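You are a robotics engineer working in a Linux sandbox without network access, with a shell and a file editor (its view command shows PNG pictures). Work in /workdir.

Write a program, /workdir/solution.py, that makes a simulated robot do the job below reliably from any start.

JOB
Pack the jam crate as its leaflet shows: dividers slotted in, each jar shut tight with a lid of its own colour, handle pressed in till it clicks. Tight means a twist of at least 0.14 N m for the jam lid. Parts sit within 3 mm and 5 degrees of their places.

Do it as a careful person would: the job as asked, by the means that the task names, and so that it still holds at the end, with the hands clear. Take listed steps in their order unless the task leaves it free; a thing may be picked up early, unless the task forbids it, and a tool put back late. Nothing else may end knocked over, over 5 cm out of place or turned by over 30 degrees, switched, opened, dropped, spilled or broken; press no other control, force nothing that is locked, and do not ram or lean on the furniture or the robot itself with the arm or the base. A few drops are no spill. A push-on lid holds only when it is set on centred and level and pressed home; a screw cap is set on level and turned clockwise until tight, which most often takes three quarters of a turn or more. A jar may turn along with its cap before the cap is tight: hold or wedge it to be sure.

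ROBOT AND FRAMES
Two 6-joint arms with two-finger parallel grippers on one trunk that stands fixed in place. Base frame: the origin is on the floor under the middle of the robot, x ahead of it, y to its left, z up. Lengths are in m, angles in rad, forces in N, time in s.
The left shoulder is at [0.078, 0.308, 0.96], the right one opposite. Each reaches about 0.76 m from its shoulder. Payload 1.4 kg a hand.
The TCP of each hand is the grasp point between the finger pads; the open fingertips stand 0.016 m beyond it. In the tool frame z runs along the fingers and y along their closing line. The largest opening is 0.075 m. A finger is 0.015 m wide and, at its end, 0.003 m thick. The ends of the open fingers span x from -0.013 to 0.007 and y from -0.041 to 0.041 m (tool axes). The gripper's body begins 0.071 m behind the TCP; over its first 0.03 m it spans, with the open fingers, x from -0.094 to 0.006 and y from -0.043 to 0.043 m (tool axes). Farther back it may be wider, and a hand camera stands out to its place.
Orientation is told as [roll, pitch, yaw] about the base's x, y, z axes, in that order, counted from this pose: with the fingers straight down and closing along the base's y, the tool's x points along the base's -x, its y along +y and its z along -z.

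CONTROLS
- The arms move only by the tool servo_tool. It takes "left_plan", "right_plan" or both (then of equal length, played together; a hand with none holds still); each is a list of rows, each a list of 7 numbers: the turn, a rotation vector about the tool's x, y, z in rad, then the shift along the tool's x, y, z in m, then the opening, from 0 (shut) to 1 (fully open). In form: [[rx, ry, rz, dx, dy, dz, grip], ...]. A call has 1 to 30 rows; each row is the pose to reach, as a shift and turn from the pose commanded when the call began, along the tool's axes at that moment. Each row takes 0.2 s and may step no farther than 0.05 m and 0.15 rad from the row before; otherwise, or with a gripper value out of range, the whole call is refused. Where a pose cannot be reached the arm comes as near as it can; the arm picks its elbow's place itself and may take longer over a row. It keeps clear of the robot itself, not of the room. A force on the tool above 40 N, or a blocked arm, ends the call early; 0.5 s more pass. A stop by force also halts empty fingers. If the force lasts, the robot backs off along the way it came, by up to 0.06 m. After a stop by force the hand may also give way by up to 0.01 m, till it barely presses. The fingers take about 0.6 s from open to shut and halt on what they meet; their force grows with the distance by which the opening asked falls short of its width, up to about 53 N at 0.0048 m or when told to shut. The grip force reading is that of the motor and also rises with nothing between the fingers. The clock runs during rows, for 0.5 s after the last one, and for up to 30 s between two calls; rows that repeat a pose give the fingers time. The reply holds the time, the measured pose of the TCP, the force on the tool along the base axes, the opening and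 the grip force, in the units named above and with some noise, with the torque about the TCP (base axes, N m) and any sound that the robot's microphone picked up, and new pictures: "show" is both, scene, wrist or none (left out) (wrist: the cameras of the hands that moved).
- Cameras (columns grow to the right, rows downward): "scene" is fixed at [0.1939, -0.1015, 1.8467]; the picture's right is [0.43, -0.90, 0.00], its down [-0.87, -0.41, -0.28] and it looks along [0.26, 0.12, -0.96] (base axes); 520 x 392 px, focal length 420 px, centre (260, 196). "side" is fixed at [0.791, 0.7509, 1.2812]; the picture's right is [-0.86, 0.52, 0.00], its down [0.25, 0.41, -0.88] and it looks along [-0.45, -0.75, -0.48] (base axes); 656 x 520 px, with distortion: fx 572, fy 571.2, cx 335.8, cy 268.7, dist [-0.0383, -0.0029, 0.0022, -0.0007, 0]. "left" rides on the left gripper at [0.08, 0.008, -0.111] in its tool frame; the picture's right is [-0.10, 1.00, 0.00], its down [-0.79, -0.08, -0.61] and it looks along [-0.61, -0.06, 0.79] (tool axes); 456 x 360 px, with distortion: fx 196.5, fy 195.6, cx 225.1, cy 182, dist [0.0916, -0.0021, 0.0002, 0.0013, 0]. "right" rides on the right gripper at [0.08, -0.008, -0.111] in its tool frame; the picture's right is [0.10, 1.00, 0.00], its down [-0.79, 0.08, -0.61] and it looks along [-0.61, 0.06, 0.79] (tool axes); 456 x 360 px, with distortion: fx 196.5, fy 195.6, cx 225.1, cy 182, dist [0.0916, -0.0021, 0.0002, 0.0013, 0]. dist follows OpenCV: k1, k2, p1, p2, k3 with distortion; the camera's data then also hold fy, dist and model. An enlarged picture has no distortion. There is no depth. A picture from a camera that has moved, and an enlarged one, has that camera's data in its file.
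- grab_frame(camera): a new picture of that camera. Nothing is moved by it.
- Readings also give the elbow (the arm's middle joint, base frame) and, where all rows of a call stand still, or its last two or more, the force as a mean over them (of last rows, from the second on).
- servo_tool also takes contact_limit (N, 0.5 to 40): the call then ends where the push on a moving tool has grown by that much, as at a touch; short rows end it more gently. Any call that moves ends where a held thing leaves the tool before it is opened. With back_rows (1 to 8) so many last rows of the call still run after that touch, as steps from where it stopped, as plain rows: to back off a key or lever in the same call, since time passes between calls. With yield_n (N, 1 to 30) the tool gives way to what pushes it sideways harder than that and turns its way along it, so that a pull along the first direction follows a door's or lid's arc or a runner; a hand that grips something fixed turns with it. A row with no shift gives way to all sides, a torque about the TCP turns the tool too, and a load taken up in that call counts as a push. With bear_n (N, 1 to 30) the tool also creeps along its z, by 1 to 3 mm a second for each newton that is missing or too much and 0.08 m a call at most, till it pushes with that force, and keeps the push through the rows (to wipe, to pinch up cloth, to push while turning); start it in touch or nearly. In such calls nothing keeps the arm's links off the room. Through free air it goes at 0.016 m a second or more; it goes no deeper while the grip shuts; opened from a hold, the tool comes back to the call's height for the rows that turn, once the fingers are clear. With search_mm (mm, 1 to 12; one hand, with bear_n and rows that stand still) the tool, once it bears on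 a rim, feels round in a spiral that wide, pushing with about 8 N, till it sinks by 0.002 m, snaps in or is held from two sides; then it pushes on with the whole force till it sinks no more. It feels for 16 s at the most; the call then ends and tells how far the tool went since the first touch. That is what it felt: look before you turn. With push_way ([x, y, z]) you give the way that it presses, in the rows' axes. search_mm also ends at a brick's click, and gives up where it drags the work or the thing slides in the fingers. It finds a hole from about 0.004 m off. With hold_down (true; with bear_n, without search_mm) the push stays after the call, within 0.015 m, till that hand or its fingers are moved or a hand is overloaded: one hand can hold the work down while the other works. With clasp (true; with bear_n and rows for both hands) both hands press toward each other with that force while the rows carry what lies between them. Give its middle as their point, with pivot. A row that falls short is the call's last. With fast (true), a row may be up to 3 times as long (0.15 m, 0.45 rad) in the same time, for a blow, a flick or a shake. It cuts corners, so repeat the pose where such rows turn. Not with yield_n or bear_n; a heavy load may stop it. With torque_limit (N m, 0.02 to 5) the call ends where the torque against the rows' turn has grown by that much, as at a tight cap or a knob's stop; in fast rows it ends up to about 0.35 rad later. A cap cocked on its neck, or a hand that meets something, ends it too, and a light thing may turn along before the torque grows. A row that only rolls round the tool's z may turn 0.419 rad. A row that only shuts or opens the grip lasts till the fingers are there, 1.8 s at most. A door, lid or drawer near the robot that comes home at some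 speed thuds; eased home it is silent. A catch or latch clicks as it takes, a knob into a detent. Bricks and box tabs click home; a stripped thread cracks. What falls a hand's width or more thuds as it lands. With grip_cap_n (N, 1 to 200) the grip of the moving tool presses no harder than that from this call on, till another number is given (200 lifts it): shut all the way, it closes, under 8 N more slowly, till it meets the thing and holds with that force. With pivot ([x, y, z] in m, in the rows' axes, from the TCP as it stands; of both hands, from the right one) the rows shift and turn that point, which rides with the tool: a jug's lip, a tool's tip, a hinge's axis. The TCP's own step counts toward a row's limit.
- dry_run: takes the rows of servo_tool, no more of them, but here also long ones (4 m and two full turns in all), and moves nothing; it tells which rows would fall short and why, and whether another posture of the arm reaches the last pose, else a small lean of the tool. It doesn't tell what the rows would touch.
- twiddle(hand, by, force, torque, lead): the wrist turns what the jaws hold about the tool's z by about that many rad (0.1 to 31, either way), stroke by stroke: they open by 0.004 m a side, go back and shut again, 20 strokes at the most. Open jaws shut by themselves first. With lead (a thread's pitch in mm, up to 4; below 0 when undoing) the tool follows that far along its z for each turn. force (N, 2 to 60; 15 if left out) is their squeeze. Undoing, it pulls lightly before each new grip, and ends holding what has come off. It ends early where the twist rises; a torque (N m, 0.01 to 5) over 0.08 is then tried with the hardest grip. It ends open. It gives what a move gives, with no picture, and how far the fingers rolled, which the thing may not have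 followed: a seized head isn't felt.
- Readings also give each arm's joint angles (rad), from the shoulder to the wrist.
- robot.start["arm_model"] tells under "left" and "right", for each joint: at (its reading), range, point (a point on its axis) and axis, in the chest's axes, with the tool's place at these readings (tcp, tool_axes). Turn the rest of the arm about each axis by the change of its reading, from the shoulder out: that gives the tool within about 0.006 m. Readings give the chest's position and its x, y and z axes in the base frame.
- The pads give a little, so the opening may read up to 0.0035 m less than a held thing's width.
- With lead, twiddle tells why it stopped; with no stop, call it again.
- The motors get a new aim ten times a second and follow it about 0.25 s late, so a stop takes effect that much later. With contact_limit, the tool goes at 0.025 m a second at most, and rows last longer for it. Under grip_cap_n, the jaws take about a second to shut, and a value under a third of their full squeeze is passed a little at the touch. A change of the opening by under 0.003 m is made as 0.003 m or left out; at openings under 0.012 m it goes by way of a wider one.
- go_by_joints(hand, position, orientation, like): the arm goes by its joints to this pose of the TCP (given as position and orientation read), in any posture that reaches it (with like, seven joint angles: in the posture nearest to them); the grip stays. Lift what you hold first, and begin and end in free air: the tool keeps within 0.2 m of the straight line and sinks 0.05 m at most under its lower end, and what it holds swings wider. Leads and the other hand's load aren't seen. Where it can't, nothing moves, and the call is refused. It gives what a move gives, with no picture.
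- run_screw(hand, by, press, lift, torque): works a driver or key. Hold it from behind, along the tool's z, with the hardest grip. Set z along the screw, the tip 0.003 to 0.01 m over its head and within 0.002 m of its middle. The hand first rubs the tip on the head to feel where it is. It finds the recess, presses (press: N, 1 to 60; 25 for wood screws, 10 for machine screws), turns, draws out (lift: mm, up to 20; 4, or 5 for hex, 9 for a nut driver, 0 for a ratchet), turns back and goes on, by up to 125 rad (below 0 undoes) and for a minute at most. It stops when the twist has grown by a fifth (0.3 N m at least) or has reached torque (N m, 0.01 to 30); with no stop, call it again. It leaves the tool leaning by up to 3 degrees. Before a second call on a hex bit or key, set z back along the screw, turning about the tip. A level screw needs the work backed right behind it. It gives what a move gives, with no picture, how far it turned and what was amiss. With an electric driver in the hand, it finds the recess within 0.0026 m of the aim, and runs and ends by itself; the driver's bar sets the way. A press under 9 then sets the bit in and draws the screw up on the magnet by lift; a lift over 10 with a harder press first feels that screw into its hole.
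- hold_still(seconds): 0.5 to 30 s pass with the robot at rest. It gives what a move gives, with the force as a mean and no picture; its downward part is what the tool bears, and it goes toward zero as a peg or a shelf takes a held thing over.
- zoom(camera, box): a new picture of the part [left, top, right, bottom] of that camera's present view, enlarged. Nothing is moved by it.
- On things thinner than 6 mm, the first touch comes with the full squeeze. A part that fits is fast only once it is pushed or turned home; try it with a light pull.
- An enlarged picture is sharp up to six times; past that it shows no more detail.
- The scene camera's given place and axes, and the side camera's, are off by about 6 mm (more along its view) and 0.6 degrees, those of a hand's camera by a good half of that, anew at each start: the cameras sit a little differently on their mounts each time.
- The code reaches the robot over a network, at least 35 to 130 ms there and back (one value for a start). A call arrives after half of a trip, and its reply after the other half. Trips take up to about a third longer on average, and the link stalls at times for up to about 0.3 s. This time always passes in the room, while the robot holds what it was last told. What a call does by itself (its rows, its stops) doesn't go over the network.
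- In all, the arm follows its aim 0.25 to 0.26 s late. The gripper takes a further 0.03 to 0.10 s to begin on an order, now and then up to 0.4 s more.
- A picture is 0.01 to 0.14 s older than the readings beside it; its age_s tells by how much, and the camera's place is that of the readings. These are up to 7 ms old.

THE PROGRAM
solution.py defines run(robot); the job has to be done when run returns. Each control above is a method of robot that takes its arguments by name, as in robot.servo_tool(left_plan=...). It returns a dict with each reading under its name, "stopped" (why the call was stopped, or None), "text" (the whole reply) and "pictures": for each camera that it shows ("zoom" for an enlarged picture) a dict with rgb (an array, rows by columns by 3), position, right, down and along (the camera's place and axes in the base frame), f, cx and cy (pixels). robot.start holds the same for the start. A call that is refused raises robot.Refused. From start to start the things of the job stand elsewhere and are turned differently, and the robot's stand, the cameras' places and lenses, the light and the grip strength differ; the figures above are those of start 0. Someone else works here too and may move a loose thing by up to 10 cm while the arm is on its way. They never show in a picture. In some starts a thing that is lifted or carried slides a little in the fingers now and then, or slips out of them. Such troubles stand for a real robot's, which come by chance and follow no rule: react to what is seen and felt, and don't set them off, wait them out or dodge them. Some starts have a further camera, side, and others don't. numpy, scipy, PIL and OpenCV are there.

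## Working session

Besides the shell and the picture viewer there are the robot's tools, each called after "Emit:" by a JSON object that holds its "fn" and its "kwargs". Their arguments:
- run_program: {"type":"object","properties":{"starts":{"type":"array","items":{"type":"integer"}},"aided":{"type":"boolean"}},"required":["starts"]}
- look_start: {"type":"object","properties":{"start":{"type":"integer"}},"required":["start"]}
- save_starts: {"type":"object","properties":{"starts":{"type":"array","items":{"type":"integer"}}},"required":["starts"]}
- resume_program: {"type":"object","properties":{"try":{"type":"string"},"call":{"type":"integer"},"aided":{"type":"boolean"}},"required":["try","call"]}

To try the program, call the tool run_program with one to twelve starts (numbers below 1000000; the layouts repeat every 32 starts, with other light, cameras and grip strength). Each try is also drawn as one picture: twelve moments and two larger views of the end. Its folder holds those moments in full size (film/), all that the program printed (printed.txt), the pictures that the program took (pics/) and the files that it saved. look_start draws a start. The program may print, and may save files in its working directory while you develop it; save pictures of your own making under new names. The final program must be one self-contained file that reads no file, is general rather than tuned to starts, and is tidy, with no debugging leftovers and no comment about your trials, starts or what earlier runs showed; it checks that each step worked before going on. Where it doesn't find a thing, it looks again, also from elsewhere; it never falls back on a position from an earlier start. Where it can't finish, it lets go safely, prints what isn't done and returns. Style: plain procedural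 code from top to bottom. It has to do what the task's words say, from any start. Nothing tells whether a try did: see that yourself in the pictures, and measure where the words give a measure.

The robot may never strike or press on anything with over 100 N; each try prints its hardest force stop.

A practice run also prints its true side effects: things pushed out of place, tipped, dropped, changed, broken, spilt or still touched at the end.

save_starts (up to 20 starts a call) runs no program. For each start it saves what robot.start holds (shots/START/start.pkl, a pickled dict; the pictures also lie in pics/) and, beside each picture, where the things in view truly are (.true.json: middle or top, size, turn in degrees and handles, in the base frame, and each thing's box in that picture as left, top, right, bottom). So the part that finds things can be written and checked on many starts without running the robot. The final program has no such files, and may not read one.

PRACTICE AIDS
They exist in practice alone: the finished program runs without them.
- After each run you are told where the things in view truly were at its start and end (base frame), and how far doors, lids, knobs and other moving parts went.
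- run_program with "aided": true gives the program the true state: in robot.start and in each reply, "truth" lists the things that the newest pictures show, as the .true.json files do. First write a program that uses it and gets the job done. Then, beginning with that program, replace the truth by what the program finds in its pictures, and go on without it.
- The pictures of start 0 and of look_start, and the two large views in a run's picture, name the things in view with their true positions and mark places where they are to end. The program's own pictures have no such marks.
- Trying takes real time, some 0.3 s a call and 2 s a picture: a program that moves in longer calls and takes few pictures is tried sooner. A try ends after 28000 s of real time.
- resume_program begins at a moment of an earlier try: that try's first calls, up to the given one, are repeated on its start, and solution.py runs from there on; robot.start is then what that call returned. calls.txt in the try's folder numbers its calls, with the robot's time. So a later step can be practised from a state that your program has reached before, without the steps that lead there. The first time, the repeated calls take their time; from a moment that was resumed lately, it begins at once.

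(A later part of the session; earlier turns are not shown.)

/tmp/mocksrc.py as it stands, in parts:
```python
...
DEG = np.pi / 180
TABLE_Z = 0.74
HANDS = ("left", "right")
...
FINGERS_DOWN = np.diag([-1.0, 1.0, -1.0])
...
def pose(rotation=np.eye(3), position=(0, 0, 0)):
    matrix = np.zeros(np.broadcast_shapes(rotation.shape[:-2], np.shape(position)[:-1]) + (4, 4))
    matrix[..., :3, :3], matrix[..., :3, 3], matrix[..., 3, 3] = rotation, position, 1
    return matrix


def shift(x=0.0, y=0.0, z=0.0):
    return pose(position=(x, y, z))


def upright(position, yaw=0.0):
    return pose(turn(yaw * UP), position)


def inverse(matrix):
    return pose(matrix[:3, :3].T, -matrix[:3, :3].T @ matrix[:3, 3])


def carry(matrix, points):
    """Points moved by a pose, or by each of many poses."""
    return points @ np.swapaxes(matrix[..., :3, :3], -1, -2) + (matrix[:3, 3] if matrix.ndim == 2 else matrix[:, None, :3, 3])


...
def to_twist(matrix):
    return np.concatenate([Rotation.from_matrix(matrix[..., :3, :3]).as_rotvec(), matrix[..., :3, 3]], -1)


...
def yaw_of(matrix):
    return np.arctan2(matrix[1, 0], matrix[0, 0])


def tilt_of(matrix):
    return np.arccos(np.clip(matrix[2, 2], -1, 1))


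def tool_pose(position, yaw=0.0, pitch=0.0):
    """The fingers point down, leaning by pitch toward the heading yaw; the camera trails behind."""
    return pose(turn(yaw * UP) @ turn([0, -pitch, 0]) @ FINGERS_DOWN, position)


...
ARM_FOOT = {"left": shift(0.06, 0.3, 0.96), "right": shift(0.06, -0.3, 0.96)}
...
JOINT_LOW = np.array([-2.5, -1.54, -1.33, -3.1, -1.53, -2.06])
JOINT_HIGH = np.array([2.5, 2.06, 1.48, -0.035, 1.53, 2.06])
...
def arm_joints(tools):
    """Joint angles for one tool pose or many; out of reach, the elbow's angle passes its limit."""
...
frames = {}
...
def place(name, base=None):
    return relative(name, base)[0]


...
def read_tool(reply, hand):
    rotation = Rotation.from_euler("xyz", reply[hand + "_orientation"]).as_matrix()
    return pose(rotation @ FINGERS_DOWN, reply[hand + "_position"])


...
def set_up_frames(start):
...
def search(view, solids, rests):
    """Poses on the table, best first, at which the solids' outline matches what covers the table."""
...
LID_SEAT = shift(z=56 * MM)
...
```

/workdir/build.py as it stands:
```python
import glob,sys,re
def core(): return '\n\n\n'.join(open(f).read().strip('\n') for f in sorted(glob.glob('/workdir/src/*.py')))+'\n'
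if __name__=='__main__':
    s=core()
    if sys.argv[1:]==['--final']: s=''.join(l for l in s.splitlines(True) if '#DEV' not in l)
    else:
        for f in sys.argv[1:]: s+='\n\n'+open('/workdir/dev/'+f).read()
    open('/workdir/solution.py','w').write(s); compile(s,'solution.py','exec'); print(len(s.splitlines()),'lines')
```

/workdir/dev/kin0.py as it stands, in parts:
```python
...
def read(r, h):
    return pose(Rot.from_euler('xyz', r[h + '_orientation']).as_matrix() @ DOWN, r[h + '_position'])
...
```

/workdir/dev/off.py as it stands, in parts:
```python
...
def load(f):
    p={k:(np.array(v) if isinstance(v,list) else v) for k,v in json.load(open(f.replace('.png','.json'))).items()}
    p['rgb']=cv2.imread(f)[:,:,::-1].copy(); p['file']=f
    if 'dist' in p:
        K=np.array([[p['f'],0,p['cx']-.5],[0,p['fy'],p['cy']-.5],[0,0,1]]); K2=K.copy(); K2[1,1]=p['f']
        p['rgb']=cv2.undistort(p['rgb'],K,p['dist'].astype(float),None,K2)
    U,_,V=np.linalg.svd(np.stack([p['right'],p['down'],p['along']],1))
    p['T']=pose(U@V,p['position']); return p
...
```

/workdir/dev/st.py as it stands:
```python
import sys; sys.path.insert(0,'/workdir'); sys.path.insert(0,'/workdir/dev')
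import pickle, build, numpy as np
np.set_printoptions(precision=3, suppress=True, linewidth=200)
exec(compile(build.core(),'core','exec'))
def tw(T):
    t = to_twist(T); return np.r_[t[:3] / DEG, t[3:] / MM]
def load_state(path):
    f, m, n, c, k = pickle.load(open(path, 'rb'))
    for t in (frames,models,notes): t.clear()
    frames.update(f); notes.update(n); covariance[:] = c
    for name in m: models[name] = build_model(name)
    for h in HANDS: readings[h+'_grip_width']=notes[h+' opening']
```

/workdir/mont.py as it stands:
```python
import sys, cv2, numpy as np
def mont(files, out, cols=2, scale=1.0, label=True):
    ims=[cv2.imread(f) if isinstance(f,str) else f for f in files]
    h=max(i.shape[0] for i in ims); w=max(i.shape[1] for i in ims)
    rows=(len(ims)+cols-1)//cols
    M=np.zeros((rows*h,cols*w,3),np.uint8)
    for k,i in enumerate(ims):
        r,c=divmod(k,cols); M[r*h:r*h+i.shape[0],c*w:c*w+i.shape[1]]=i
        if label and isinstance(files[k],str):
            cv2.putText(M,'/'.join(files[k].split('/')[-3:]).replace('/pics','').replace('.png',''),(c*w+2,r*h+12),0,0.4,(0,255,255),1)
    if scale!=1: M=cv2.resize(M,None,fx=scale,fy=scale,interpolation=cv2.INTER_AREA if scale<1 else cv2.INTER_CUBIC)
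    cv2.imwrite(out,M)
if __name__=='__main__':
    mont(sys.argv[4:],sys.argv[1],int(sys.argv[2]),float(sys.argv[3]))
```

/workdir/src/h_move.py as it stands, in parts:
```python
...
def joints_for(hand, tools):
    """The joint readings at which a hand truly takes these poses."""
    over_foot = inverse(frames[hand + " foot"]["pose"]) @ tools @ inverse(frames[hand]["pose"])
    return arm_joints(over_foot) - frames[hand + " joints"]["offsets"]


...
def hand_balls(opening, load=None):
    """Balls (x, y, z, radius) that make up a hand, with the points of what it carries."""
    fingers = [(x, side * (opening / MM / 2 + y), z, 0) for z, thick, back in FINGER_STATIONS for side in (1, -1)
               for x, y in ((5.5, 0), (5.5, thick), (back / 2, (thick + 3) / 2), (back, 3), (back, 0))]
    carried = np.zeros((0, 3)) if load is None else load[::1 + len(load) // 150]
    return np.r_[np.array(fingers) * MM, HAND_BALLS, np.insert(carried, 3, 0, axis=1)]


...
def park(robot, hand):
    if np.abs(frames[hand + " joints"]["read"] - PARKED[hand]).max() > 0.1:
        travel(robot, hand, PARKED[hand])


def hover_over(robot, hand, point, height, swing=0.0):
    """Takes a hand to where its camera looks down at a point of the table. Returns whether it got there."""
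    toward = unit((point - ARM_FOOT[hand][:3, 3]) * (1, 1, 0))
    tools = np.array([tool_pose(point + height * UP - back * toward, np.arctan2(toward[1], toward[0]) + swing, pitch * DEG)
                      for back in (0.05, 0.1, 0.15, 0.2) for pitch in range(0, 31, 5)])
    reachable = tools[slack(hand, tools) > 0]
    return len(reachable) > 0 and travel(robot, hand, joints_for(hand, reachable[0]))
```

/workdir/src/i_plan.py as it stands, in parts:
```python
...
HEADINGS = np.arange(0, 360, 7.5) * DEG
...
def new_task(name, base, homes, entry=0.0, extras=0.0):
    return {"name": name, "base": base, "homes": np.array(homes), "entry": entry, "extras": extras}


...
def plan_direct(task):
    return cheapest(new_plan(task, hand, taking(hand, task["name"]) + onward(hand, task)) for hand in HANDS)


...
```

View /workdir/v/a.png

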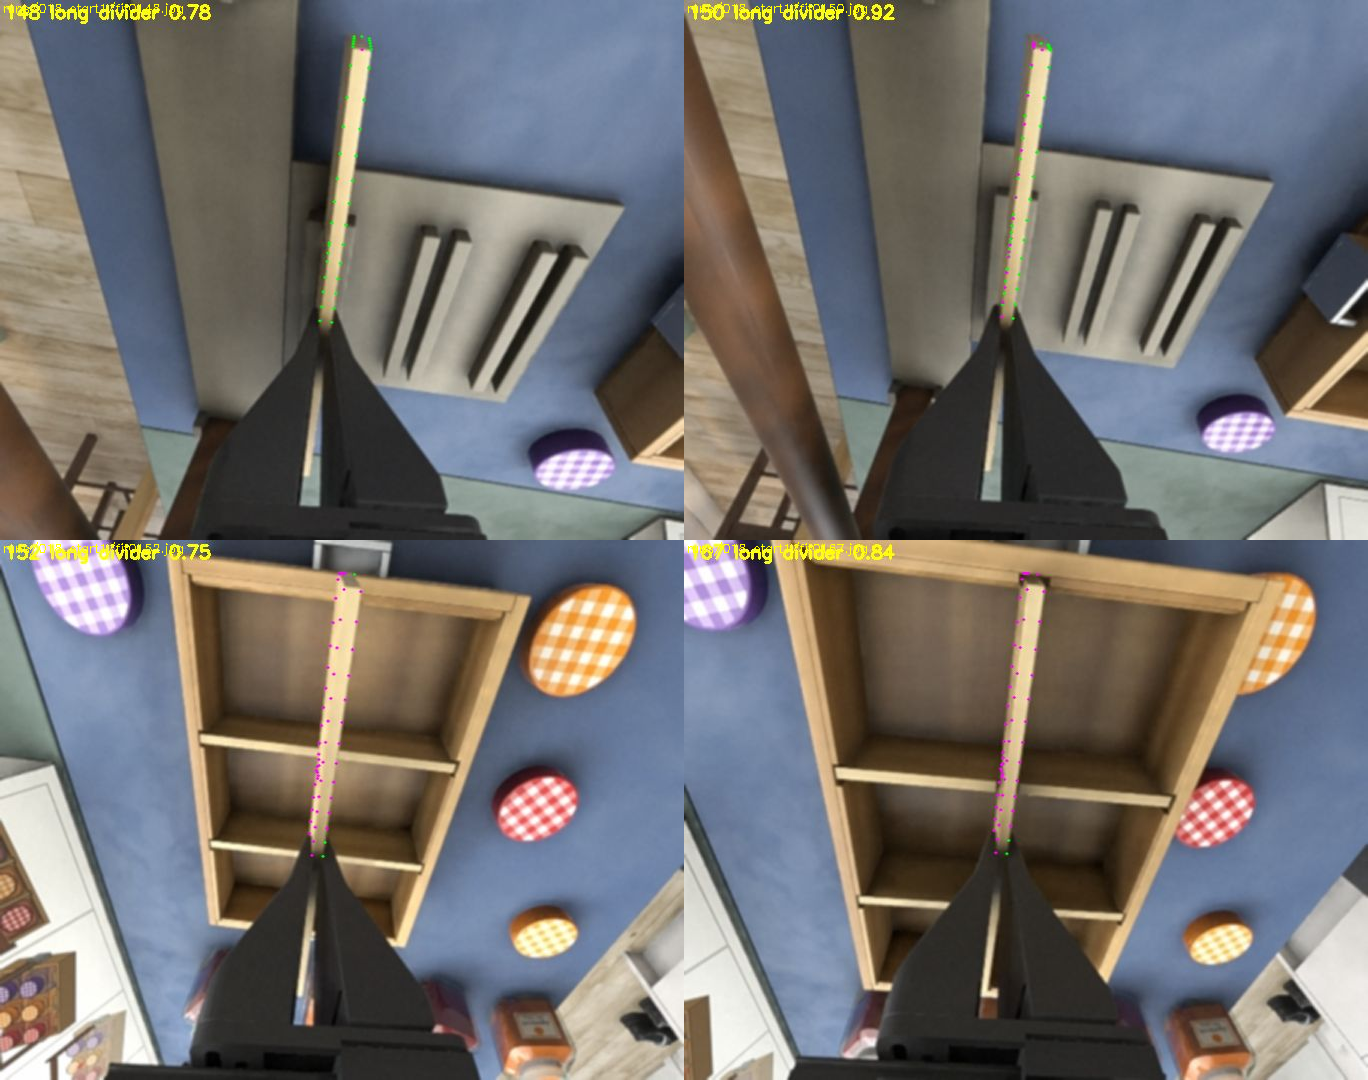

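```bash
cd /workdir; grep -n "lid" runs/018_start4/trace.txt | head -42 | cut -c1-150; awk '/PLAN lid red 2/{p=1} p{print} /SETBACK 2/{exit}' runs/018_start4/trace.txt | cut -c1-150 | head -70
```

```text
21:[19 8s] fit scene lid purple 1 q 0.52 n 84 moved [-0.7  1.3 -0.  -2.2 -2.5 -2.8]  
22:[20 8s] fit scene lid purple 2 q 0.54 n 84 moved [-0.5  1.2 -0.   0.  -2.2 -1.9]  
23:[22 8s] fit scene lid orange 1 q 0.11 n 84 moved [-0.1  0.1  0.   1.3  2.6  1.3]  REJECTED
24:[23 8s] fit scene lid red 1 q 0.70 n 84 moved [-1.2  1.4 -0.   2.4  8.1  5.6]  
25:[24 8s] fit scene lid red 2 q 0.74 n 84 moved [0.2 1.4 0.  1.6 3.3 4.6]  
26:[25 8s] fit scene lid orange 1 q 0.06 n 84 moved [ 0.  -0.4  0.   0.2 -4.3  1.1]  REJECTED
27:[29 8s] fit scene lid orange 1 q 0.68 n 84 moved [-0.5  0.5  0.  -7.6 -5.1  7. ]  
28:[30 8s] fit scene lid orange 2 q 0.20 n 84 moved [-0.   0.5 -0.  -3.3  7.7  3.9]  REJECTED
29:[31 8s] fit scene lid orange 2 q 0.03 n 64 moved [-0.  -0.  -0.  -0.1 -6.5 -0.3]  REJECTED
30:[32 8s] fit scene lid orange 2 q 0.00 n 39 moved [ 0.   0.  -0.   0.2 -0.2  0. ]  REJECTED
31:[33 25s] MISSING ['lid orange 2']
32:[37 25s] fit right lid orange 2 q 0.09 n 45 moved [ 0.4 -1.6 -0.  -2.3 -6.3 11.7]  REJECTED
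33:[38 25s] fit right lid orange 2 q 0.24 n 35 moved [ -1.9   1.    0.    3.5  -3.4 -18.4]  REJECTED
34:[39 25s] fit right lid orange 2 q 0.10 n 49 moved [ 1.   0.2 -0.   5.7  5.7 -7.3]  REJECTED
35:[42 29s] MISSING ['lid orange 2']
36:[44 29s] fit right lid orange 2 q 0.10 n 84 moved [ 0.3  3.8  0.   0.9  9.  -2.3]  REJECTED
37:[45 29s] fit right lid orange 2 q 0.15 n 84 moved [ 1.  -6.3 -0.  -0.1 -1.9 20.5]  REJECTED
38:[47 29s] fit right lid orange 2 q 0.00 n 23 moved [0. 0. 0. 0. 0. 0.]  REJECTED
39:[53 40s] MISSING ['lid orange 2']
40:[56 40s] fit left  lid orange 2 q 0.05 n 62 moved [-0.   1.6 -0.   2.6  1.4 -3.2]  REJECTED
41:[58 43s] MISSING ['lid orange 2']
42:[60 43s] fit left  lid orange 2 q 0.23 n 84 moved [-5.9  0.3  0.1  3.1  2.6 28.9]  REJECTED
43:[61 43s] fit left  lid orange 2 q 0.07 n 84 moved [ 0.6 -2.5 -0.   2.  -1.1 21.3]  REJECTED
55:[82 77s] PLAN lid orange 1 -> None right cost 6.6 pitch 25 [291. -19.]
57:[85 80s] fit right lid orange 1 q 0.76 n 74 moved [-0.7 -1.1 -0.  -0.2 -1.4  1. ] other 0.76 
58:[87 82s] fit right lid orange 1 q 0.70 n 63 moved [-0.6 -0.3  0.  -0.4 -0.5 -0.1]  
59:[91 85s] fit right lid orange 1 q 0.83 n 32 moved [ 0.1  0.2  0.1  0.3 -0.1 -0.2]  
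62:[93 87s] fit right lid orange 1 q 0.80 n 20 moved [ 0.2 -0.2  0.   0.8  0.2  0.8]  
63:[95 89s] fit right lid orange 1 q 0.75 n 45 moved [0.4 1.3 0.1 0.2 0.1 0.1] other 0.75 
64:[95 89s] deliver lid orange 1 None 0.0
65:[97 94s] fit right lid orange 1 q 0.75 n 55 moved [-0.4  0.1  0.1 -0.6 -0.1  0.3] other 0.74 
69:[104 100s] fit right lid orange 1 q 0.00 n 84 moved [-0.   0.1  0.  -0.2  0.  -0.7] other 0.00 REJECTED
79:[114 106s] fit scene lid purple 1 q 0.51 n 84 moved [-0.8  1.1 -0.  -1.6 -0.4 -3.9] other 0.52 
80:[115 106s] fit scene lid purple 2 q 0.53 n 84 moved [-0.4  1.2  0.  -1.3 -0.2 -2.8] other 0.53 
81:[116 106s] fit scene lid red 1 q 0.69 n 84 moved [-1.2  1.3 -0.   1.8  1.2  4.8] other 0.69 
82:[117 106s] fit scene lid red 2 q 0.75 n 84 moved [ 0.1  1.3  0.   1.7 -0.5  4.4] other 0.75 
83:[118 106s] fit scene lid orange 1 q 0.00 n 84 moved [0. 0. 0. 0. 0. 0.] other 0.00 REJECTED
84:[118 106s] LOST lid orange 1
85:[121 106s] fit scene lid orange 1 q 0.12 n 84 moved [-0.3  0.   0.   3.2  1.6  2.5]  REJECTED
86:[123 106s] fit scene lid orange 1 q 0.20 n 84 moved [-0.1  0.5 -0.  -1.8  7.8  2.8]  REJECTED
87:[125 106s] fit scene lid orange 1 q 0.08 n 84 moved [ 0.2  0.1 -0.   1.6  5.  -0.3]  REJECTED
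88:[127 106s] fit scene lid orange 1 q 0.05 n 60 moved [-0.  -0.   0.   2.6 -4.9 -0.2]  REJECTED
[461 440s] PLAN lid red 2 -> jar red 2 right cost 0.1 pitch 10 [0. 0.]
[464 453s] bare {}
[465 453s] fit right lid red 2 q 0.80 n 84 moved [-0.4 -0.3  0.  -1.6 -1.8 -0.2] other 0.79 
[467 454s] fit right lid red 2 q 0.78 n 84 moved [-0.1 -0.2 -0.  -0.6  0.3 -0.3]  
[474 460s] fit right lid red 2 q 0.73 n 84 moved [ 0.2 -0.2 -0.   0.3 -0.5 -0.1]  
[474 460s] before close [  0.1   0.   -0.1  -1.3   0.6 -13.4]
[474 460s] SETBACK 2 False
```

```bash
cd /workdir; R=runs/018_start4; python3 mont.py v/a.png 4 0.5 $R/fit0029.jpg $R/fit0091.jpg $R/fit0097.jpg $R/fit0104.jpg $R/fit0465.jpg $R/fit0474.jpg $R/fit0030.jpg $R/fit0022.jpg; sed -n 64,70p $R/trace.txt | cut -c1-150;  awk '/SETBACK 3/{p=1} p{print} /SETBACK 5/{exit}' $R/trace.txt | grep -v "fit scene" | cut -c1-130 | head -50
```

```text
[95 89s] deliver lid orange 1 None 0.0
[97 94s] fit right lid orange 1 q 0.75 n 55 moved [-0.4  0.1  0.1 -0.6 -0.1  0.3] other 0.74 
[99 96s] lower [-0.1 -0.3  0.1  0.3  1.8 50.6] lag 3.0 [0.0, -0.1, 1.1]
[100 97s] lower [-0.1 -0.3  0.1  0.3  1.8 50.6] lag 6.0 [0.0, -0.9, 0.3]
[101 98s] lower [-0.1 -0.3  0.1  0.3  1.8 50.6] lag 9.0 [0.5, -0.2, 0.0]
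[104 100s] fit right lid orange 1 q 0.00 n 84 moved [-0.   0.1  0.  -0.2  0.  -0.7] other 0.00 REJECTED
[104 100s] SETBACK 1 False
[536 508s] SETBACK 3 False
[546 514s] checkpoint
[546 514s] PLAN lid orange 1 -> jar orange 2 right cost 0.1 pitch 10 [0. 0.]
[548 522s] bare {}
[549 522s] fit right lid orange 1 q 0.72 n 84 moved [ 0.5 -1.  -0.  -0.7 -0.7 -0.1] other 0.72 
[551 524s] fit right lid orange 1 q 0.71 n 84 moved [ 0.  -0.3  0.   0.5 -1.2  0.2]  
[555 527s] fit right lid orange 1 q 0.71 n 84 moved [ 0.  -0.2  0.  -0.   0.2 -0.1]  
[555 527s] before close [ 0.3  0.2  0.3 -0.5 -1.6  1.2]
[556 529s] width 0.0387
[557 529s] fit right lid orange 1 q 0.64 n 69 moved [-1.1  1.4 -0.   0.1 -0.1 -0.2]  
[559 530s] fit right lid orange 1 q 0.72 n 69 moved [-0.1  0.7  0.  -0.1 -0.1  0.1] other 0.72 
[559 530s] deliver lid orange 1 jar orange 2 0.3
[561 534s] fit right lid orange 1 q 0.65 n 69 moved [-0.3 -0.3 -0.  -0.2 -0.1  0.3] other 0.66 
[562 534s] fit right crate q 0.75 n 243 moved [ 0.4  0.2 -0.3  0.2  2.8 -0.2] other 0.75 
[563 534s] fit right jar orange 2 q 0.44 n 123 moved [-0.1  0.6 -0.  -1.  -0.1  1. ]  
[565 536s] fit right crate q 0.80 n 255 moved [-0.   0.2 -0.  -1.3 -0.3 -0.2]  
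[566 536s] fit right lid orange 1 q 0.58 n 69 moved [ 0.2  0.1  0.   0.  -0.   0.1] other 0.57 
[570 540s] settled [ 0.1 -0.1  0.  -0.  -0.  12.7]
[571 541s] lower [ 0.1 -0.1  0.   0.3 -0.2 12.4] lag 2.7 [-0.4, -1.4, 0.8]
[572 542s] lower [-0.3 -0.1 -0.1  0.9 -0.1 10.8] lag 4.1 [-10.6, -4.9, 0.0]
[573 543s] lower [-0.2 -0.4 -0.   1.5  0.7 11.5] lag 7.8 [10.2, 4.6, 2.8]
[574 543s] lower [-0.2 -0.3 -0.1  1.1 -0.2 11.4] lag 7.7 [5.5, 2.9, 0.9]
[575 544s] lower [ 0.  -0.  -0.1  0.6  0.1 10.9] lag 7.2 [-3.2, -1.4, 0.2]
[576 545s] lower [-0.1 -0.3 -0.1  0.4 -0.  11.1] lag 7.4 [3.3, 2.3, 2.6]
[577 546s] lower [ 0.   0.2  0.2 -1.8 -0.5 10.7] lag 7.0 [-6.4, -2.8, 1.2]
[578 547s] lower [-0.   0.4  0.1 -1.3 -0.4 10.9] lag 7.2 [1.5, 1.0, 1.2]
[579 548s] lower [-0.1  0.2  0.   0.9  0.7 11.3] lag 7.6 [8.9, 4.9, 2.7]
[580 548s] lower [ 0.   0.2 -0.1  0.6  0.5 10.8] lag 7.1 [-5.5, -0.9, 0.2]
[581 549s] lower [ 0.2 -0.2 -0.1  0.8  0.3 11.3] lag 7.6 [5.4, 2.2, 2.1]
[582 550s] lower [-0.1 -0.6 -0.   0.9  1.3 11.1] lag 7.4 [3.1, 1.0, 3.2]
[583 551s] lower [-0.2 -0.5  0.1 -1.   1.6 10.7] lag 7.0 [-4.7, -2.4, 0.4]
[584 552s] lower [ 0.1  0.1  0.  -3.2 -0.3 11.2] lag 7.5 [1.3, 0.6, 0.7]
[585 553s] lower [ 0.3  0.7  0.1 -1.9 -0.4 10.4] lag 6.7 [-11.6, -4.7, 0.2]
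[586 554s] lower [ 0.1  0.3 -0.1 -1.6 -2.8 10.7] lag 10.0 [2.4, 1.3, 3.2]
[587 554s] lower [ 0.1  0.2  0.   0.2 -2.9 10.6] lag 9.9 [-6.1, -2.4, 1.5]
[588 555s] lower [-0.1 -0.1 -0.   3.1 -1.6 11.3] lag 10.6 [10.0, 3.7, 4.1]
[590 556s] fit right lid orange 1 q 0.57 n 69 moved [-0.2  0.2  0.  -0.  -0.1 -0. ] other 0.58 
[591 556s] fit right crate q 0.79 n 224 moved [-0.1  0.1  0.1 -0.8  0.1  0.2] other 0.79 
[592 556s] fit right jar orange 2 q 0.49 n 107 moved [ 0.4  0.4  0.1 -0.1  0.4  0.1]  
[594 558s] fit right crate q 0.75 n 229 moved [ 0.1  0.1 -0.1  0.2  0.5 -0.4]  
[595 558s] fit right lid orange 1 q 0.64 n 69 moved [ 0.  -0.1  0.   0.   0.   0. ] other 0.67 
[600 563s] settled [-0.   0.1  0.1  0.   0.4 13.5]
[601 564s] lower [ 0.  -0.1  0.1  0.   0.3 12. ] lag 1.5 [0.8, 0.5, 0.8]
[602 564s] lower [ 0.   0.1  0.1  0.1  0.2 10.5] lag 3.0 [-1.0, -0.5, 2.3]
[603 565s] lower [ 0.  -0.1 -0.3  0.1 -0.1 10.3] lag 5.8 [-0.1, 0.0, 3.3]
[604 566s] lower [-0.  -0.1 -0.2  0.1  0.  10.1] lag 8.6 [-6.2, -3.4, 2.7]
[605 567s] lower [-0.1 -0.1 -0.2  0.7  0.7 10.4] lag 8.9 [-3.3, -1.9, 3.2]
[606 568s] lower [-0.1 -0.2  0.1  0.9  1.  10.6] lag 9.1 [0.7, -1.0, 4.0]
[607 569s] lower [ 0.  -0.1 -0.1 -0.1 -0.5 10.4] lag 8.9 [-3.1, -0.8, 2.6]
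[608 570s] lower [-0.1 -0.2 -0.1  0.1 -0.6 10.7] lag 9.2 [4.8, 2.2, 4.1]
```

View /workdir/v/a.png

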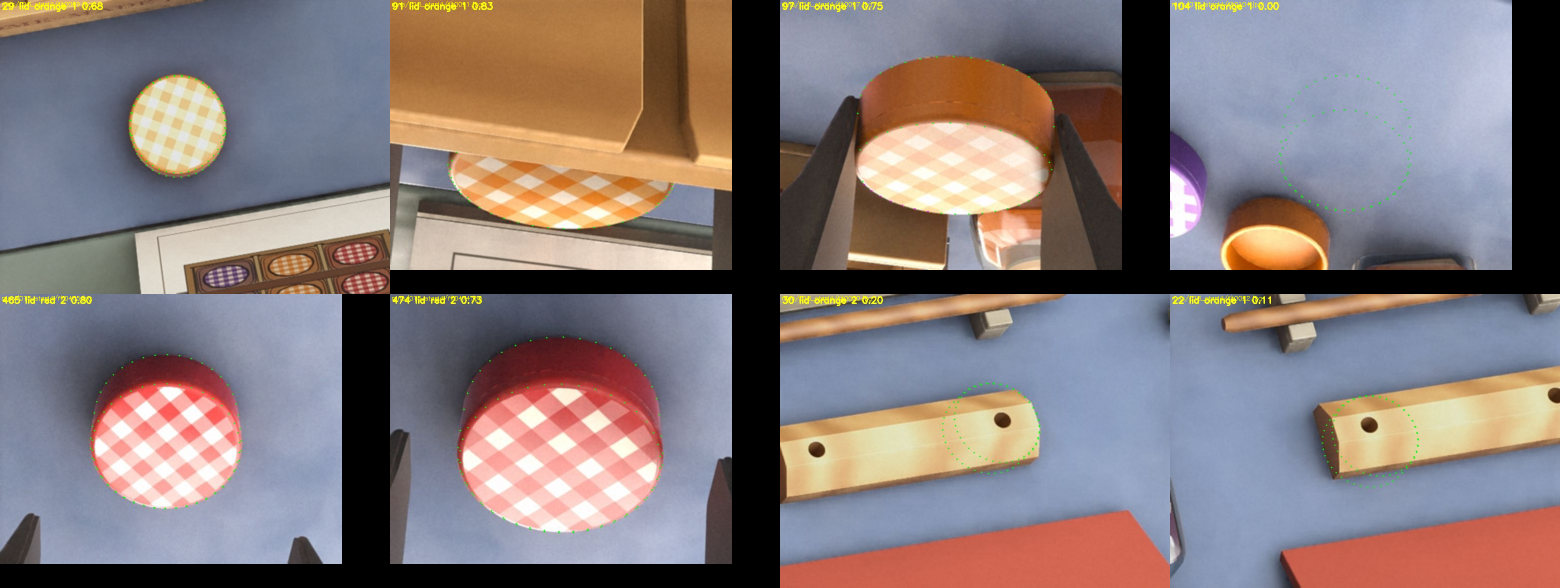

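```bash
cd /workdir; cat > dev/e13.py <<'E'
def run(robot):
    import pickle, json
    set_up_frames(robot.start)
    print(list(robot.start.keys()))
    print(json.dumps({k:v for k,v in robot.start['arm_model'].items()})[:2500])
    hand='right'
    now=read_tool(robot.start,hand)
    for (x,y,z,dyaw,pitch) in [(0.291,-0.019,0.755,0,25),(0.273,0.067,0.755,0,10),(0.273,0.067,0.755,0,0),(0.35,-0.1,0.755,0,10)]:
        yaw=np.arctan2(y+0.3,x-0.06)+dyaw*DEG
        goal=tool_pose((x,y,z),yaw,pitch*DEG)
        rows=[list(to_twist(inverse(now)@g))+[1.0] for g in (shift(z=0.2)@goal,shift(z=0.1)@goal,shift(z=0.05)@goal,goal)]
        r=robot.dry_run(right_plan=rows)
        print(x,y,pitch,arm_joints(inverse(ARM_FOOT[hand])@goal).round(2),r['text'],[k for k in r])
E
python3 build.py e13.py; python3 - <<'E'
exec(open('dev/st.py').read())
import pickle
for f in ('0081','0461'):
    import glob
    print(sorted(glob.glob('runs/018_start4/state*'))[:3]); break
load_state('runs/018_start4/state0461.pkl')
p=plan_direct(new_task('lid red 2','jar red 2',[LID_SEAT @ upright((0, 0, 0), yaw) for yaw in HEADINGS],0.01))
T=place('lid red 2')@p['grasp']; print(T, joints_for('right',T), frames['right joints']['offsets'])
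E
```

```text
1683 lines
['runs/018_start4/state0082.pkl', 'runs/018_start4/state0161.pkl', 'runs/018_start4/state0196.pkl']
[[-0.985  0.01   0.173  0.28 ]
 [ 0.01   1.    -0.002  0.067]
 [-0.173  0.    -0.985  0.758]
 [ 0.     0.     0.     1.   ]] [ 1.021  0.817 -0.016 -0.899 -0.139 -1.017] [-0.002  0.015  0.007 -0.004  0.007 -0.007]
```

Emit:
{"fn": "run_program", "kwargs": {"starts": [4]}}

```text
start 4: the program ran to its end; ended at 0 s after 4 calls; force stops 0; side effects: none; picture: runs/019_start4/film.png
truly, at the start (base frame, m): jam crate middle [0.461, -0.09, 0.76], turned -89.0 degrees; short divider middle [0.454, -0.245, 0.763], turned 5.0 degrees; short divider middle [0.458, -0.285, 0.763], turned 5.0 degrees; long divider middle [0.461, -0.325, 0.763], turned 5.0 degrees; strawberry jam jar middle [0.347, 0.103, 0.773], turned -99.0 degrees; strawberry jam jar middle [0.512, 0.195, 0.773], turned 84.0 degrees; apricot jam jar middle [0.348, 0.024, 0.773], turned 19.0 degrees; apricot jam jar middle [0.312, 0.21, 0.773], turned -170.0 degrees; damson jam jar middle [0.491, 0.115, 0.773], turned -86.0 degrees; damson jam jar middle [0.423, 0.197, 0.773], turned -3.0 degrees; jam lid middle [0.273, 0.067, 0.747], turned 46.0 degrees; jam lid middle [0.285, -0.356, 0.747], turned -107.0 degrees; jam lid middle [0.577, -0.17, 0.747], turned 99.0 degrees; jam lid middle [0.573, -0.061, 0.747], turned 150.0 degrees; jam lid middle [0.334, -0.149, 0.747], turned 115.0 degrees; jam lid middle [0.312, -0.083, 0.747], turned -179.0 degrees
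truly, at the end (base frame, m): jam crate middle [0.461, -0.09, 0.76], turned -89.0 degrees; short divider middle [0.454, -0.245, 0.763], turned 5.0 degrees; short divider middle [0.458, -0.285, 0.763], turned 5.0 degrees; long divider middle [0.461, -0.325, 0.763], turned 5.0 degrees; strawberry jam jar middle [0.347, 0.103, 0.773], turned -99.0 degrees; strawberry jam jar middle [0.512, 0.195, 0.773], turned 84.0 degrees; apricot jam jar middle [0.348, 0.024, 0.773], turned 19.0 degrees; apricot jam jar middle [0.312, 0.21, 0.773], turned -170.0 degrees; damson jam jar middle [0.491, 0.115, 0.773], turned -86.0 degrees; damson jam jar middle [0.423, 0.197, 0.773], turned -3.0 degrees; jam lid middle [0.273, 0.067, 0.747], turned 46.0 degrees; jam lid middle [0.285, -0.356, 0.747], turned -107.0 degrees; jam lid middle [0.577, -0.17, 0.747], turned 99.0 degrees; jam lid middle [0.573, -0.061, 0.747], turned 150.0 degrees; jam lid middle [0.334, -0.149, 0.747], turned 115.0 degrees; jam lid middle [0.312, -0.083, 0.747], turned -179.0 degrees
[-1.53589, 1.53589], [0.03491, 3.10669], [-2.05949, 2.05949]], "point": [[0.06, 0.3, -0.0409], [0.0745, 0.2862, 0.0], [0.0745, 0.2862, 0.0], [0.1277, 0.2355, 0.2536], [0.3102, 0.0617, 0.244], [0.338, 0.0353, 0.1693], [0.3091, 0.0631, 0.1347]], "axis": [[0.0, 0.0, -1.0], [0.6896, 0.7242, 0.0], [0.0, 0.0, 0.0], [0.6896, 0.7242, 0.0], [0.6896, 0.7242, 0.0], [0.7241, -0.6895, -0.0162], [0.0073, -0.0158, 0.9999]], "slides": [false, false, false, false, false, false, false], "tcp": [0.2642, 0.0652, 0.004], "tool_axes": [[-1.0, 0.0014, 0.0073], [0.0015, 0.9999, 0.0158], [-0.0073, 0.0158, -0.9999]]}, "right": {"at": [0.27175, 0.22183, 0.0, 1.64043, 1.27496, 1.56399, 0.27297], "range": [[-2.58309, 3.01942], [-1.53589, 2.05949], [0.0, 0.0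], [0.03491, 3.05433], [-1.53589, 1.53589], [0.03491, 3.10669], [-2.05949, 2.05949]], "point": [[0.06, -0.3, -0.0409], [0.0793, -0.2946, 0.0], [0.0793, -0.2946, 0.0], [0.1352, -0.279, 0.2575], [0.3779, -0.2114, 0.2446], [0.4162, -0.2007, 0.1708], [0.3783, -0.2111, 0.1353]], "axis": [[0.0, 0.0, 1.0], [-0.2684, 0.9633, 0.0], [0.0, 0.0, 0.0], [-0.2684, 0.9633, 0.0], [-0.2684, 0.9633, 0.0], [-0.9633, -0.2684, -0.0045], [0.0025, 0.0078, -1.0]], "slides": [false, false, false, false, false, false, false], "tcp": [0.3346, -0.21, 0.0042], "tool_axes": [[-1.0, 0.0012, -0.0025], [0.0012, 1.0, 0.0078], [0.0025, 0.0078, -1.0]]}}
0.291 -0.019 25 [ 0.88  0.51  0.65 -1.59  0.   -0.  ] right hand would fall short: row 1, 2, 3, 4 (row 1: the arm would meet the other arm; short by 0.074 m and 0.367 rad; no clear posture reaches the last pose from here; it does with the tool turned by [-0.035, 0.244, 0.07] rad about the base axes) ['stopped', 'text', 'right hand would fall short', 'pictures']
0.273 0.067 10 [ 1.04  0.83 -0.01 -1.   -0.   -0.  ] right hand would fall short: row 1, 2, 3, 4 (row 1: the arm would meet the other arm; short by 0.16 m and 0.593 rad; no clear posture reaches the last pose from here) ['stopped', 'text', 'right hand would fall short', 'pictures']
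0.273 0.067 0 [ 1.04  0.99 -0.3  -0.69 -0.   -0.  ] right hand would fall short: row 1, 2, 3, 4 (row 1: the arm would meet the other arm; short by 0.159 m and 0.593 rad; no clear posture reaches the last pose from here; it does with the tool turned by [0.14, -0.506, 0.0] rad about the base axes) ['stopped', 'text', 'right hand would fall short', 'pictures']
0.35 -0.1 10 [ 0.6   0.62  0.39 -1.19  0.    0.  ] every row is in reach ['stopped', 'text', 'every row is in reach', 'pictures']
```

```bash
cd /workdir; cat > dev/e13.py <<'E'
def say(*a): pass
def run(robot):
    import pickle, json
    set_up_frames(robot.start)
    for h in HANDS: park(robot,h)
    hand='right'; out=[]
    hover_over(robot,hand,np.array([0.45,-0.15,TABLE_Z]),0.2)
    now=read_tool(readings,hand)
    for y in (-0.42,-0.3,-0.2,-0.1,0,0.07,0.14,0.2):
      for z in (0.755,0.80,0.88):
        for pitch in (0,15,30):
          for dyaw in (-100,-50,0,50,100):
            xs=np.arange(0.44,0.149,-0.01)
            goals=[tool_pose((x,y,z),np.arctan2(y+0.3,x-0.06)+dyaw*DEG,pitch*DEG) for x in xs]
            J=arm_joints(inverse(ARM_FOOT[hand])@np.array(goals))
            ok=((J>JOINT_LOW)&(J<JOINT_HIGH)).all(1)
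            goals=[g for g,o in zip(goals,ok) if o]
            if not goals: continue
            rows=[list(to_twist(inverse(now)@g))+[0.7] for g in goals]
            try: r=robot.dry_run(right_plan=rows)['text']
            except robot.Refused as e: r='REF '+str(e)
            out.append((y,z,pitch,dyaw,goals,r))
    pickle.dump(out,open('out.pkl','wb'))
E
python3 build.py e13.py
```

```text
1693 lines
```

Emit:
{"fn": "run_program", "kwargs": {"starts": [4]}}

```text
start 4: the program ran to its end; ended at 50 s after 348 calls; force stops 0; side effects: none; picture: runs/020_start4/film.png
truly, at the start (base frame, m): jam crate middle [0.461, -0.09, 0.76], turned -89.0 degrees; short divider middle [0.454, -0.245, 0.763], turned 5.0 degrees; short divider middle [0.458, -0.285, 0.763], turned 5.0 degrees; long divider middle [0.461, -0.325, 0.763], turned 5.0 degrees; strawberry jam jar middle [0.347, 0.103, 0.773], turned -99.0 degrees; strawberry jam jar middle [0.512, 0.195, 0.773], turned 84.0 degrees; apricot jam jar middle [0.348, 0.024, 0.773], turned 19.0 degrees; apricot jam jar middle [0.312, 0.21, 0.773], turned -170.0 degrees; damson jam jar middle [0.491, 0.115, 0.773], turned -86.0 degrees; damson jam jar middle [0.423, 0.197, 0.773], turned -3.0 degrees; jam lid middle [0.273, 0.067, 0.747], turned 46.0 degrees; jam lid middle [0.285, -0.356, 0.747], turned -107.0 degrees; jam lid middle [0.577, -0.17, 0.747], turned 99.0 degrees; jam lid middle [0.573, -0.061, 0.747], turned 150.0 degrees; jam lid middle [0.334, -0.149, 0.747], turned 115.0 degrees; jam lid middle [0.312, -0.083, 0.747], turned -179.0 degrees
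truly, at the end (base frame, m): jam crate middle [0.461, -0.09, 0.76], turned -89.0 degrees; short divider middle [0.454, -0.245, 0.763], turned 5.0 degrees; short divider middle [0.458, -0.285, 0.763], turned 5.0 degrees; long divider middle [0.461, -0.325, 0.763], turned 5.0 degrees; strawberry jam jar middle [0.347, 0.103, 0.773], turned -99.0 degrees; strawberry jam jar middle [0.512, 0.195, 0.773], turned 84.0 degrees; apricot jam jar middle [0.348, 0.024, 0.773], turned 19.0 degrees; apricot jam jar middle [0.312, 0.21, 0.773], turned -170.0 degrees; damson jam jar middle [0.491, 0.115, 0.773], turned -86.0 degrees; damson jam jar middle [0.423, 0.197, 0.773], turned -3.0 degrees; jam lid middle [0.273, 0.067, 0.747], turned 46.0 degrees; jam lid middle [0.285, -0.356, 0.747], turned -107.0 degrees; jam lid middle [0.577, -0.17, 0.747], turned 99.0 degrees; jam lid middle [0.573, -0.061, 0.747], turned 150.0 degrees; jam lid middle [0.334, -0.149, 0.747], turned 115.0 degrees; jam lid middle [0.312, -0.083, 0.747], turned -179.0 degrees
```

```bash
cd /workdir; python3 - <<'E'
exec(open('dev/st.py').read())
import re,collections
out=pickle.load(open('runs/020_start4/out.pkl','rb'))
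why=collections.Counter()
tab=collections.defaultdict(list)
for y,z,p,d,goals,r in out:
    m=re.search(r'\(row (\d+): ([^;]*);',r)
    if m: why[m[2]]+=1; x=goals[int(m[1])-1][0,3]; s='%3.0f%s'%(x*100,'o' if 'other' in m[2] else ' ' if 'robot' in m[2] or 'body' in m[2] or 'trunk' in m[2] else '?')
    else: why[r[:50]]+=1; s='<%2.0f '%(goals[-1][0,3]*100)
    tab[z,y].append((p,d,s))
print(why)
for k in sorted(tab):
    d={(p,dd):s for p,dd,s in tab[k]}
    print('%.3f %5.2f'%k,' | '.join(''.join(d.get((p,dd),' -- ') for dd in (-100,-50,0,50,100)) for p in (0,15,30)))
E
```

```text
Counter({"the arm would meet the robot's body": 249, 'every row is in reach': 94, 'the arm would meet the other arm': 2})
0.755 -0.42  25  22  18  17  22  |  25  22  28  20  22  |  24  22  30  21  23 
0.755 -0.30  24  21  20  21  24  |  23  26  29  24  23  |  23  27  31  25  23 
0.755 -0.20  22  18  20  22  26  |  22  28  28  22  25  |  23  30  30  23  24 
0.755 -0.10  21  17  21  23  27  |  25  29  25  23  25  |  26  31  27  23  24 
0.755  0.00  20  18  22  24  27  |  26  29  22  24  25  |  27  31  23  23  23 
0.755  0.07  19  18  22  25  27  |  27  29  22  24  25  |  28  31  23  23  22 
0.755  0.14  19  19  22  25  26  |  27  28  22  24  24  |  29  30  23  24  22 
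0.755  0.20  23  --  --  --  26  |  23  28  22  25  23  |  18  30  23  24  18 
0.800 -0.42  25  22  16  17  22  |  23  22  19  19  22  |  21  22  29  21  23 
0.800 -0.30  24  21  21  21  23  |  22  22  23  22  22  | <23  27  31  25 <23 
0.800 -0.20  22  17  20  22  26  |  22  19  21  22  23  |  23  30  29  23  22 
0.800 -0.10  21  17  21  23  27  |  22  19  22  22  23  |  26  30  27  22  21 
0.800  0.00  20  18  21  24  27  |  21  19  22  23  22  |  27  31  23  22  20 
0.800  0.07  19  18  22  25  26  |  21  20  22  23  22  |  28  31  23  22  20 
0.800  0.14  19  19  22  25  26  |  20  20  22  23  22  |  28  30  23  22  19 
0.800  0.20  19  --  --  --  25  |  21  20  22  23  22  |  --  30  23  22  -- 
0.880 -0.42 <15 <15  16 <15 <15  | <15 <15  21 <15 <15  | <17 <15  23 <15 <17 
0.880 -0.30  19  16  21  16  19  |  19  18  25  18  19  | <23  19  27  18 <23 
0.880 -0.20 <15 <15  18 <15 <15  | <15 <15  22 <15 <15  | <19 <15  24 <15 <19 
0.880 -0.10 <15 <15 <15 <15 <15  | <15 <15 <15 <15 <15  | <15 <15 <15 <15 <15 
0.880  0.00 <15 <15 <15 <15 <15  | <15 <15 <15 <15 <15  | <15 <15 <15 <15 <15 
0.880  0.07 <15 <15 <15 <15 <15  | <15 <15 <15 <15 <15  | <15 <15 <15 <15 <15 
0.880  0.14 <15 <15 <15 <15 <15  | <15 <15 <15 <15 <15  | <15 <15 <15 <15 <15 
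0.880  0.20 <15  --  --  --  17o |  -- <15  16o<15  --  |  -- <15 <15 <15  -- 
```

```bash
cd /workdir; cat > /tmp/f.py <<'E'
exec(open('dev/st.py').read())
import re,collections
out=pickle.load(open('runs/020_start4/out.pkl','rb'))
T=[];L=[]
for y,z,p,d,goals,r in out:
    if 'other arm' in r: continue
    m=re.search(r'\(row (\d+): ([^;]*);',r)
    k=int(m[1])-1 if m else len(goals)
    for i,g in enumerate(goals[:k+1]): T.append(g); L.append(i==k)
T=np.array(T);L=np.array(L)
print(len(T),L.sum())
B=hand_balls(0.05)
P=carry(T,B[:,:3]);R=B[:,3]
res=[]
for X0 in np.arange(0.10,0.24,0.01):
  for Z0 in np.arange(0.70,0.97,0.01):
    dx,dz=P[...,0]-X0,P[...,2]-Z0
    g=(np.where((dx>0)&(dz>0),np.hypot(dx,dz),np.maximum(dx,dz))-R).min(1)
    for q in (100,90):
        m=np.percentile(g[L],q); res.append((q,(g[~L]<m).sum(),X0,Z0,m))
for q in (100,90): print(sorted(r for r in res if r[0]==q)[:4])
q,_,X0,Z0,m=sorted(r for r in res if r[0]==90)[0]
dx,dz=P[...,0]-X0,P[...,2]-Z0
G=(np.where((dx>0)&(dz>0),np.hypot(dx,dz),np.maximum(dx,dz))-R); g=G.min(1)
for i in np.flatnonzero(L)[np.argsort(-g[L])][:40:2]: print(T[i,:3,3],'pitch %.0f'%(180-tilt_of(T[i])/DEG),'yaw %.0f'%(yaw_of(T[i]@pose(FINGERS_DOWN))/DEG),'%.3f'%g[i],B[G[i].argmin()], arm_joints(inverse(ARM_FOOT['right'])@T[i]))
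E
python3 /tmp/f.py
```

```text
7212 249
[(100, np.int64(1692), np.float64(0.1), np.float64(0.9000000000000001), np.float64(0.0826546659358203)), (100, np.int64(1734), np.float64(0.11), np.float64(0.9100000000000001), np.float64(0.0726546659358203)), (100, np.int64(1757), np.float64(0.1), np.float64(0.9100000000000001), np.float64(0.0826546659358203)), (100, np.int64(1771), np.float64(0.12), np.float64(0.9200000000000002), np.float64(0.06265466593582031))]
[(90, np.int64(433), np.float64(0.18999999999999995), np.float64(0.8700000000000001), np.float64(-0.006878317968689096)), (90, np.int64(435), np.float64(0.19999999999999996), np.float64(0.8800000000000001), np.float64(-0.016878317968689105)), (90, np.int64(435), np.float64(0.20999999999999996), np.float64(0.8900000000000001), np.float64(-0.026878317968689114)), (90, np.int64(435), np.float64(0.21999999999999995), np.float64(0.9000000000000001), np.float64(-0.03687831796868912))]
[ 0.25 -0.3   0.88] pitch 15 yaw 0 0.055 [ 0.005  0.025 -0.006  0.   ] [ 0.    -0.335  0.923 -0.849 -0.     0.   ]
[ 0.24 -0.2   0.88] pitch 30 yaw 29 0.030 [ 0.005  0.033 -0.012  0.   ] [ 0.507 -0.544  1.09  -1.069  0.    -0.   ]
[ 0.21 -0.3   0.88] pitch 0 yaw 0 0.014 [0.005 0.025 0.016 0.   ] [ 0.    -0.225  0.86  -0.635 -0.     0.   ]
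[ 0.22 -0.2   0.88] pitch 15 yaw 32 0.011 [0.005 0.03  0.004 0.   ] [ 0.559 -0.341  0.926 -0.847  0.     0.   ]
[ 0.21 -0.42  0.88] pitch 15 yaw -39 0.000 [ 0.005 -0.029  0.012  0.   ] [-0.675 -0.326  0.916 -0.852 -0.     0.   ]
[0.25 0.07 0.8 ] pitch 0 yaw 113 -0.002 [-0.094  0.028 -0.055  0.   ] [ 1.172  0.823 -0.179 -0.644 -0.     0.797]
[0.22 0.2  0.8 ] pitch 30 yaw 122 -0.005 [-0.044  0.028 -0.032  0.   ] [ 1.192  0.944 -0.386 -0.885  0.416  0.872]
[0.22 0.14 0.8 ] pitch 30 yaw 120 -0.006 [-0.034  0.037 -0.044  0.   ] [ 1.144  0.728  0.012 -1.064  0.419  0.882]
[ 0.16 -0.3   0.88] pitch 0 yaw 50 -0.006 [0.005 0.025 0.016 0.   ] [ 0.257 -0.514  1.034 -0.52  -0.     0.616]
[ 0.19 -0.3   0.88] pitch 0 yaw -100 -0.006 [ 0.005 -0.025  0.016  0.   ] [-0.34  -0.529  1.04  -0.512 -0.    -1.405]
[ 0.16 -0.3   0.88] pitch 0 yaw -50 -0.006 [0.005 0.025 0.016 0.   ] [-0.257 -0.514  1.034 -0.52  -0.    -0.616]
[ 0.19 -0.3   0.88] pitch 30 yaw -50 -0.007 [ 0.005 -0.025  0.016  0.   ] [ 0.329 -0.739  1.125 -0.591 -0.485 -1.151]
[ 0.19 -0.3   0.88] pitch 15 yaw -100 -0.007 [ 0.005 -0.025  0.016  0.   ] [ 0.004 -0.517  1.012 -0.447 -0.258 -1.756]
[ 0.18 -0.3   0.88] pitch 15 yaw 50 -0.007 [0.005 0.025 0.016 0.   ] [-0.003 -0.657  1.073 -0.586  0.2    0.859]
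[0.22 0.   0.8 ] pitch 30 yaw 112 -0.007 [-0.034  0.037 -0.044  0.   ] [ 0.97   0.335  0.661 -1.305  0.429  0.915]
[0.25 0.14 0.8 ] pitch 0 yaw 117 -0.007 [-0.094  0.028 -0.055  0.   ] [ 1.229  1.128 -0.758 -0.37  -0.     0.806]
[ 0.24  -0.3    0.755] pitch 0 yaw 100 -0.008 [-0.09   0.039 -0.075  0.004] [ 0.246  0.167  1.176 -1.342 -0.     1.499]
[0.24  0.2   0.755] pitch 30 yaw 120 -0.008 [-0.09   0.039 -0.075  0.004] [ 1.157  1.047 -0.396 -0.979  0.416  0.871]
[0.23 0.07 0.8 ] pitch 15 yaw 115 -0.009 [-0.068  0.028 -0.044  0.   ] [ 1.139  0.635  0.135 -0.941  0.2    0.857]
[ 0.23 -0.1   0.8 ] pitch 0 yaw 100 -0.009 [ 0.005  0.05  -0.055  0.   ] [ 0.982  0.331  0.645 -0.976 -0.     0.757]
```

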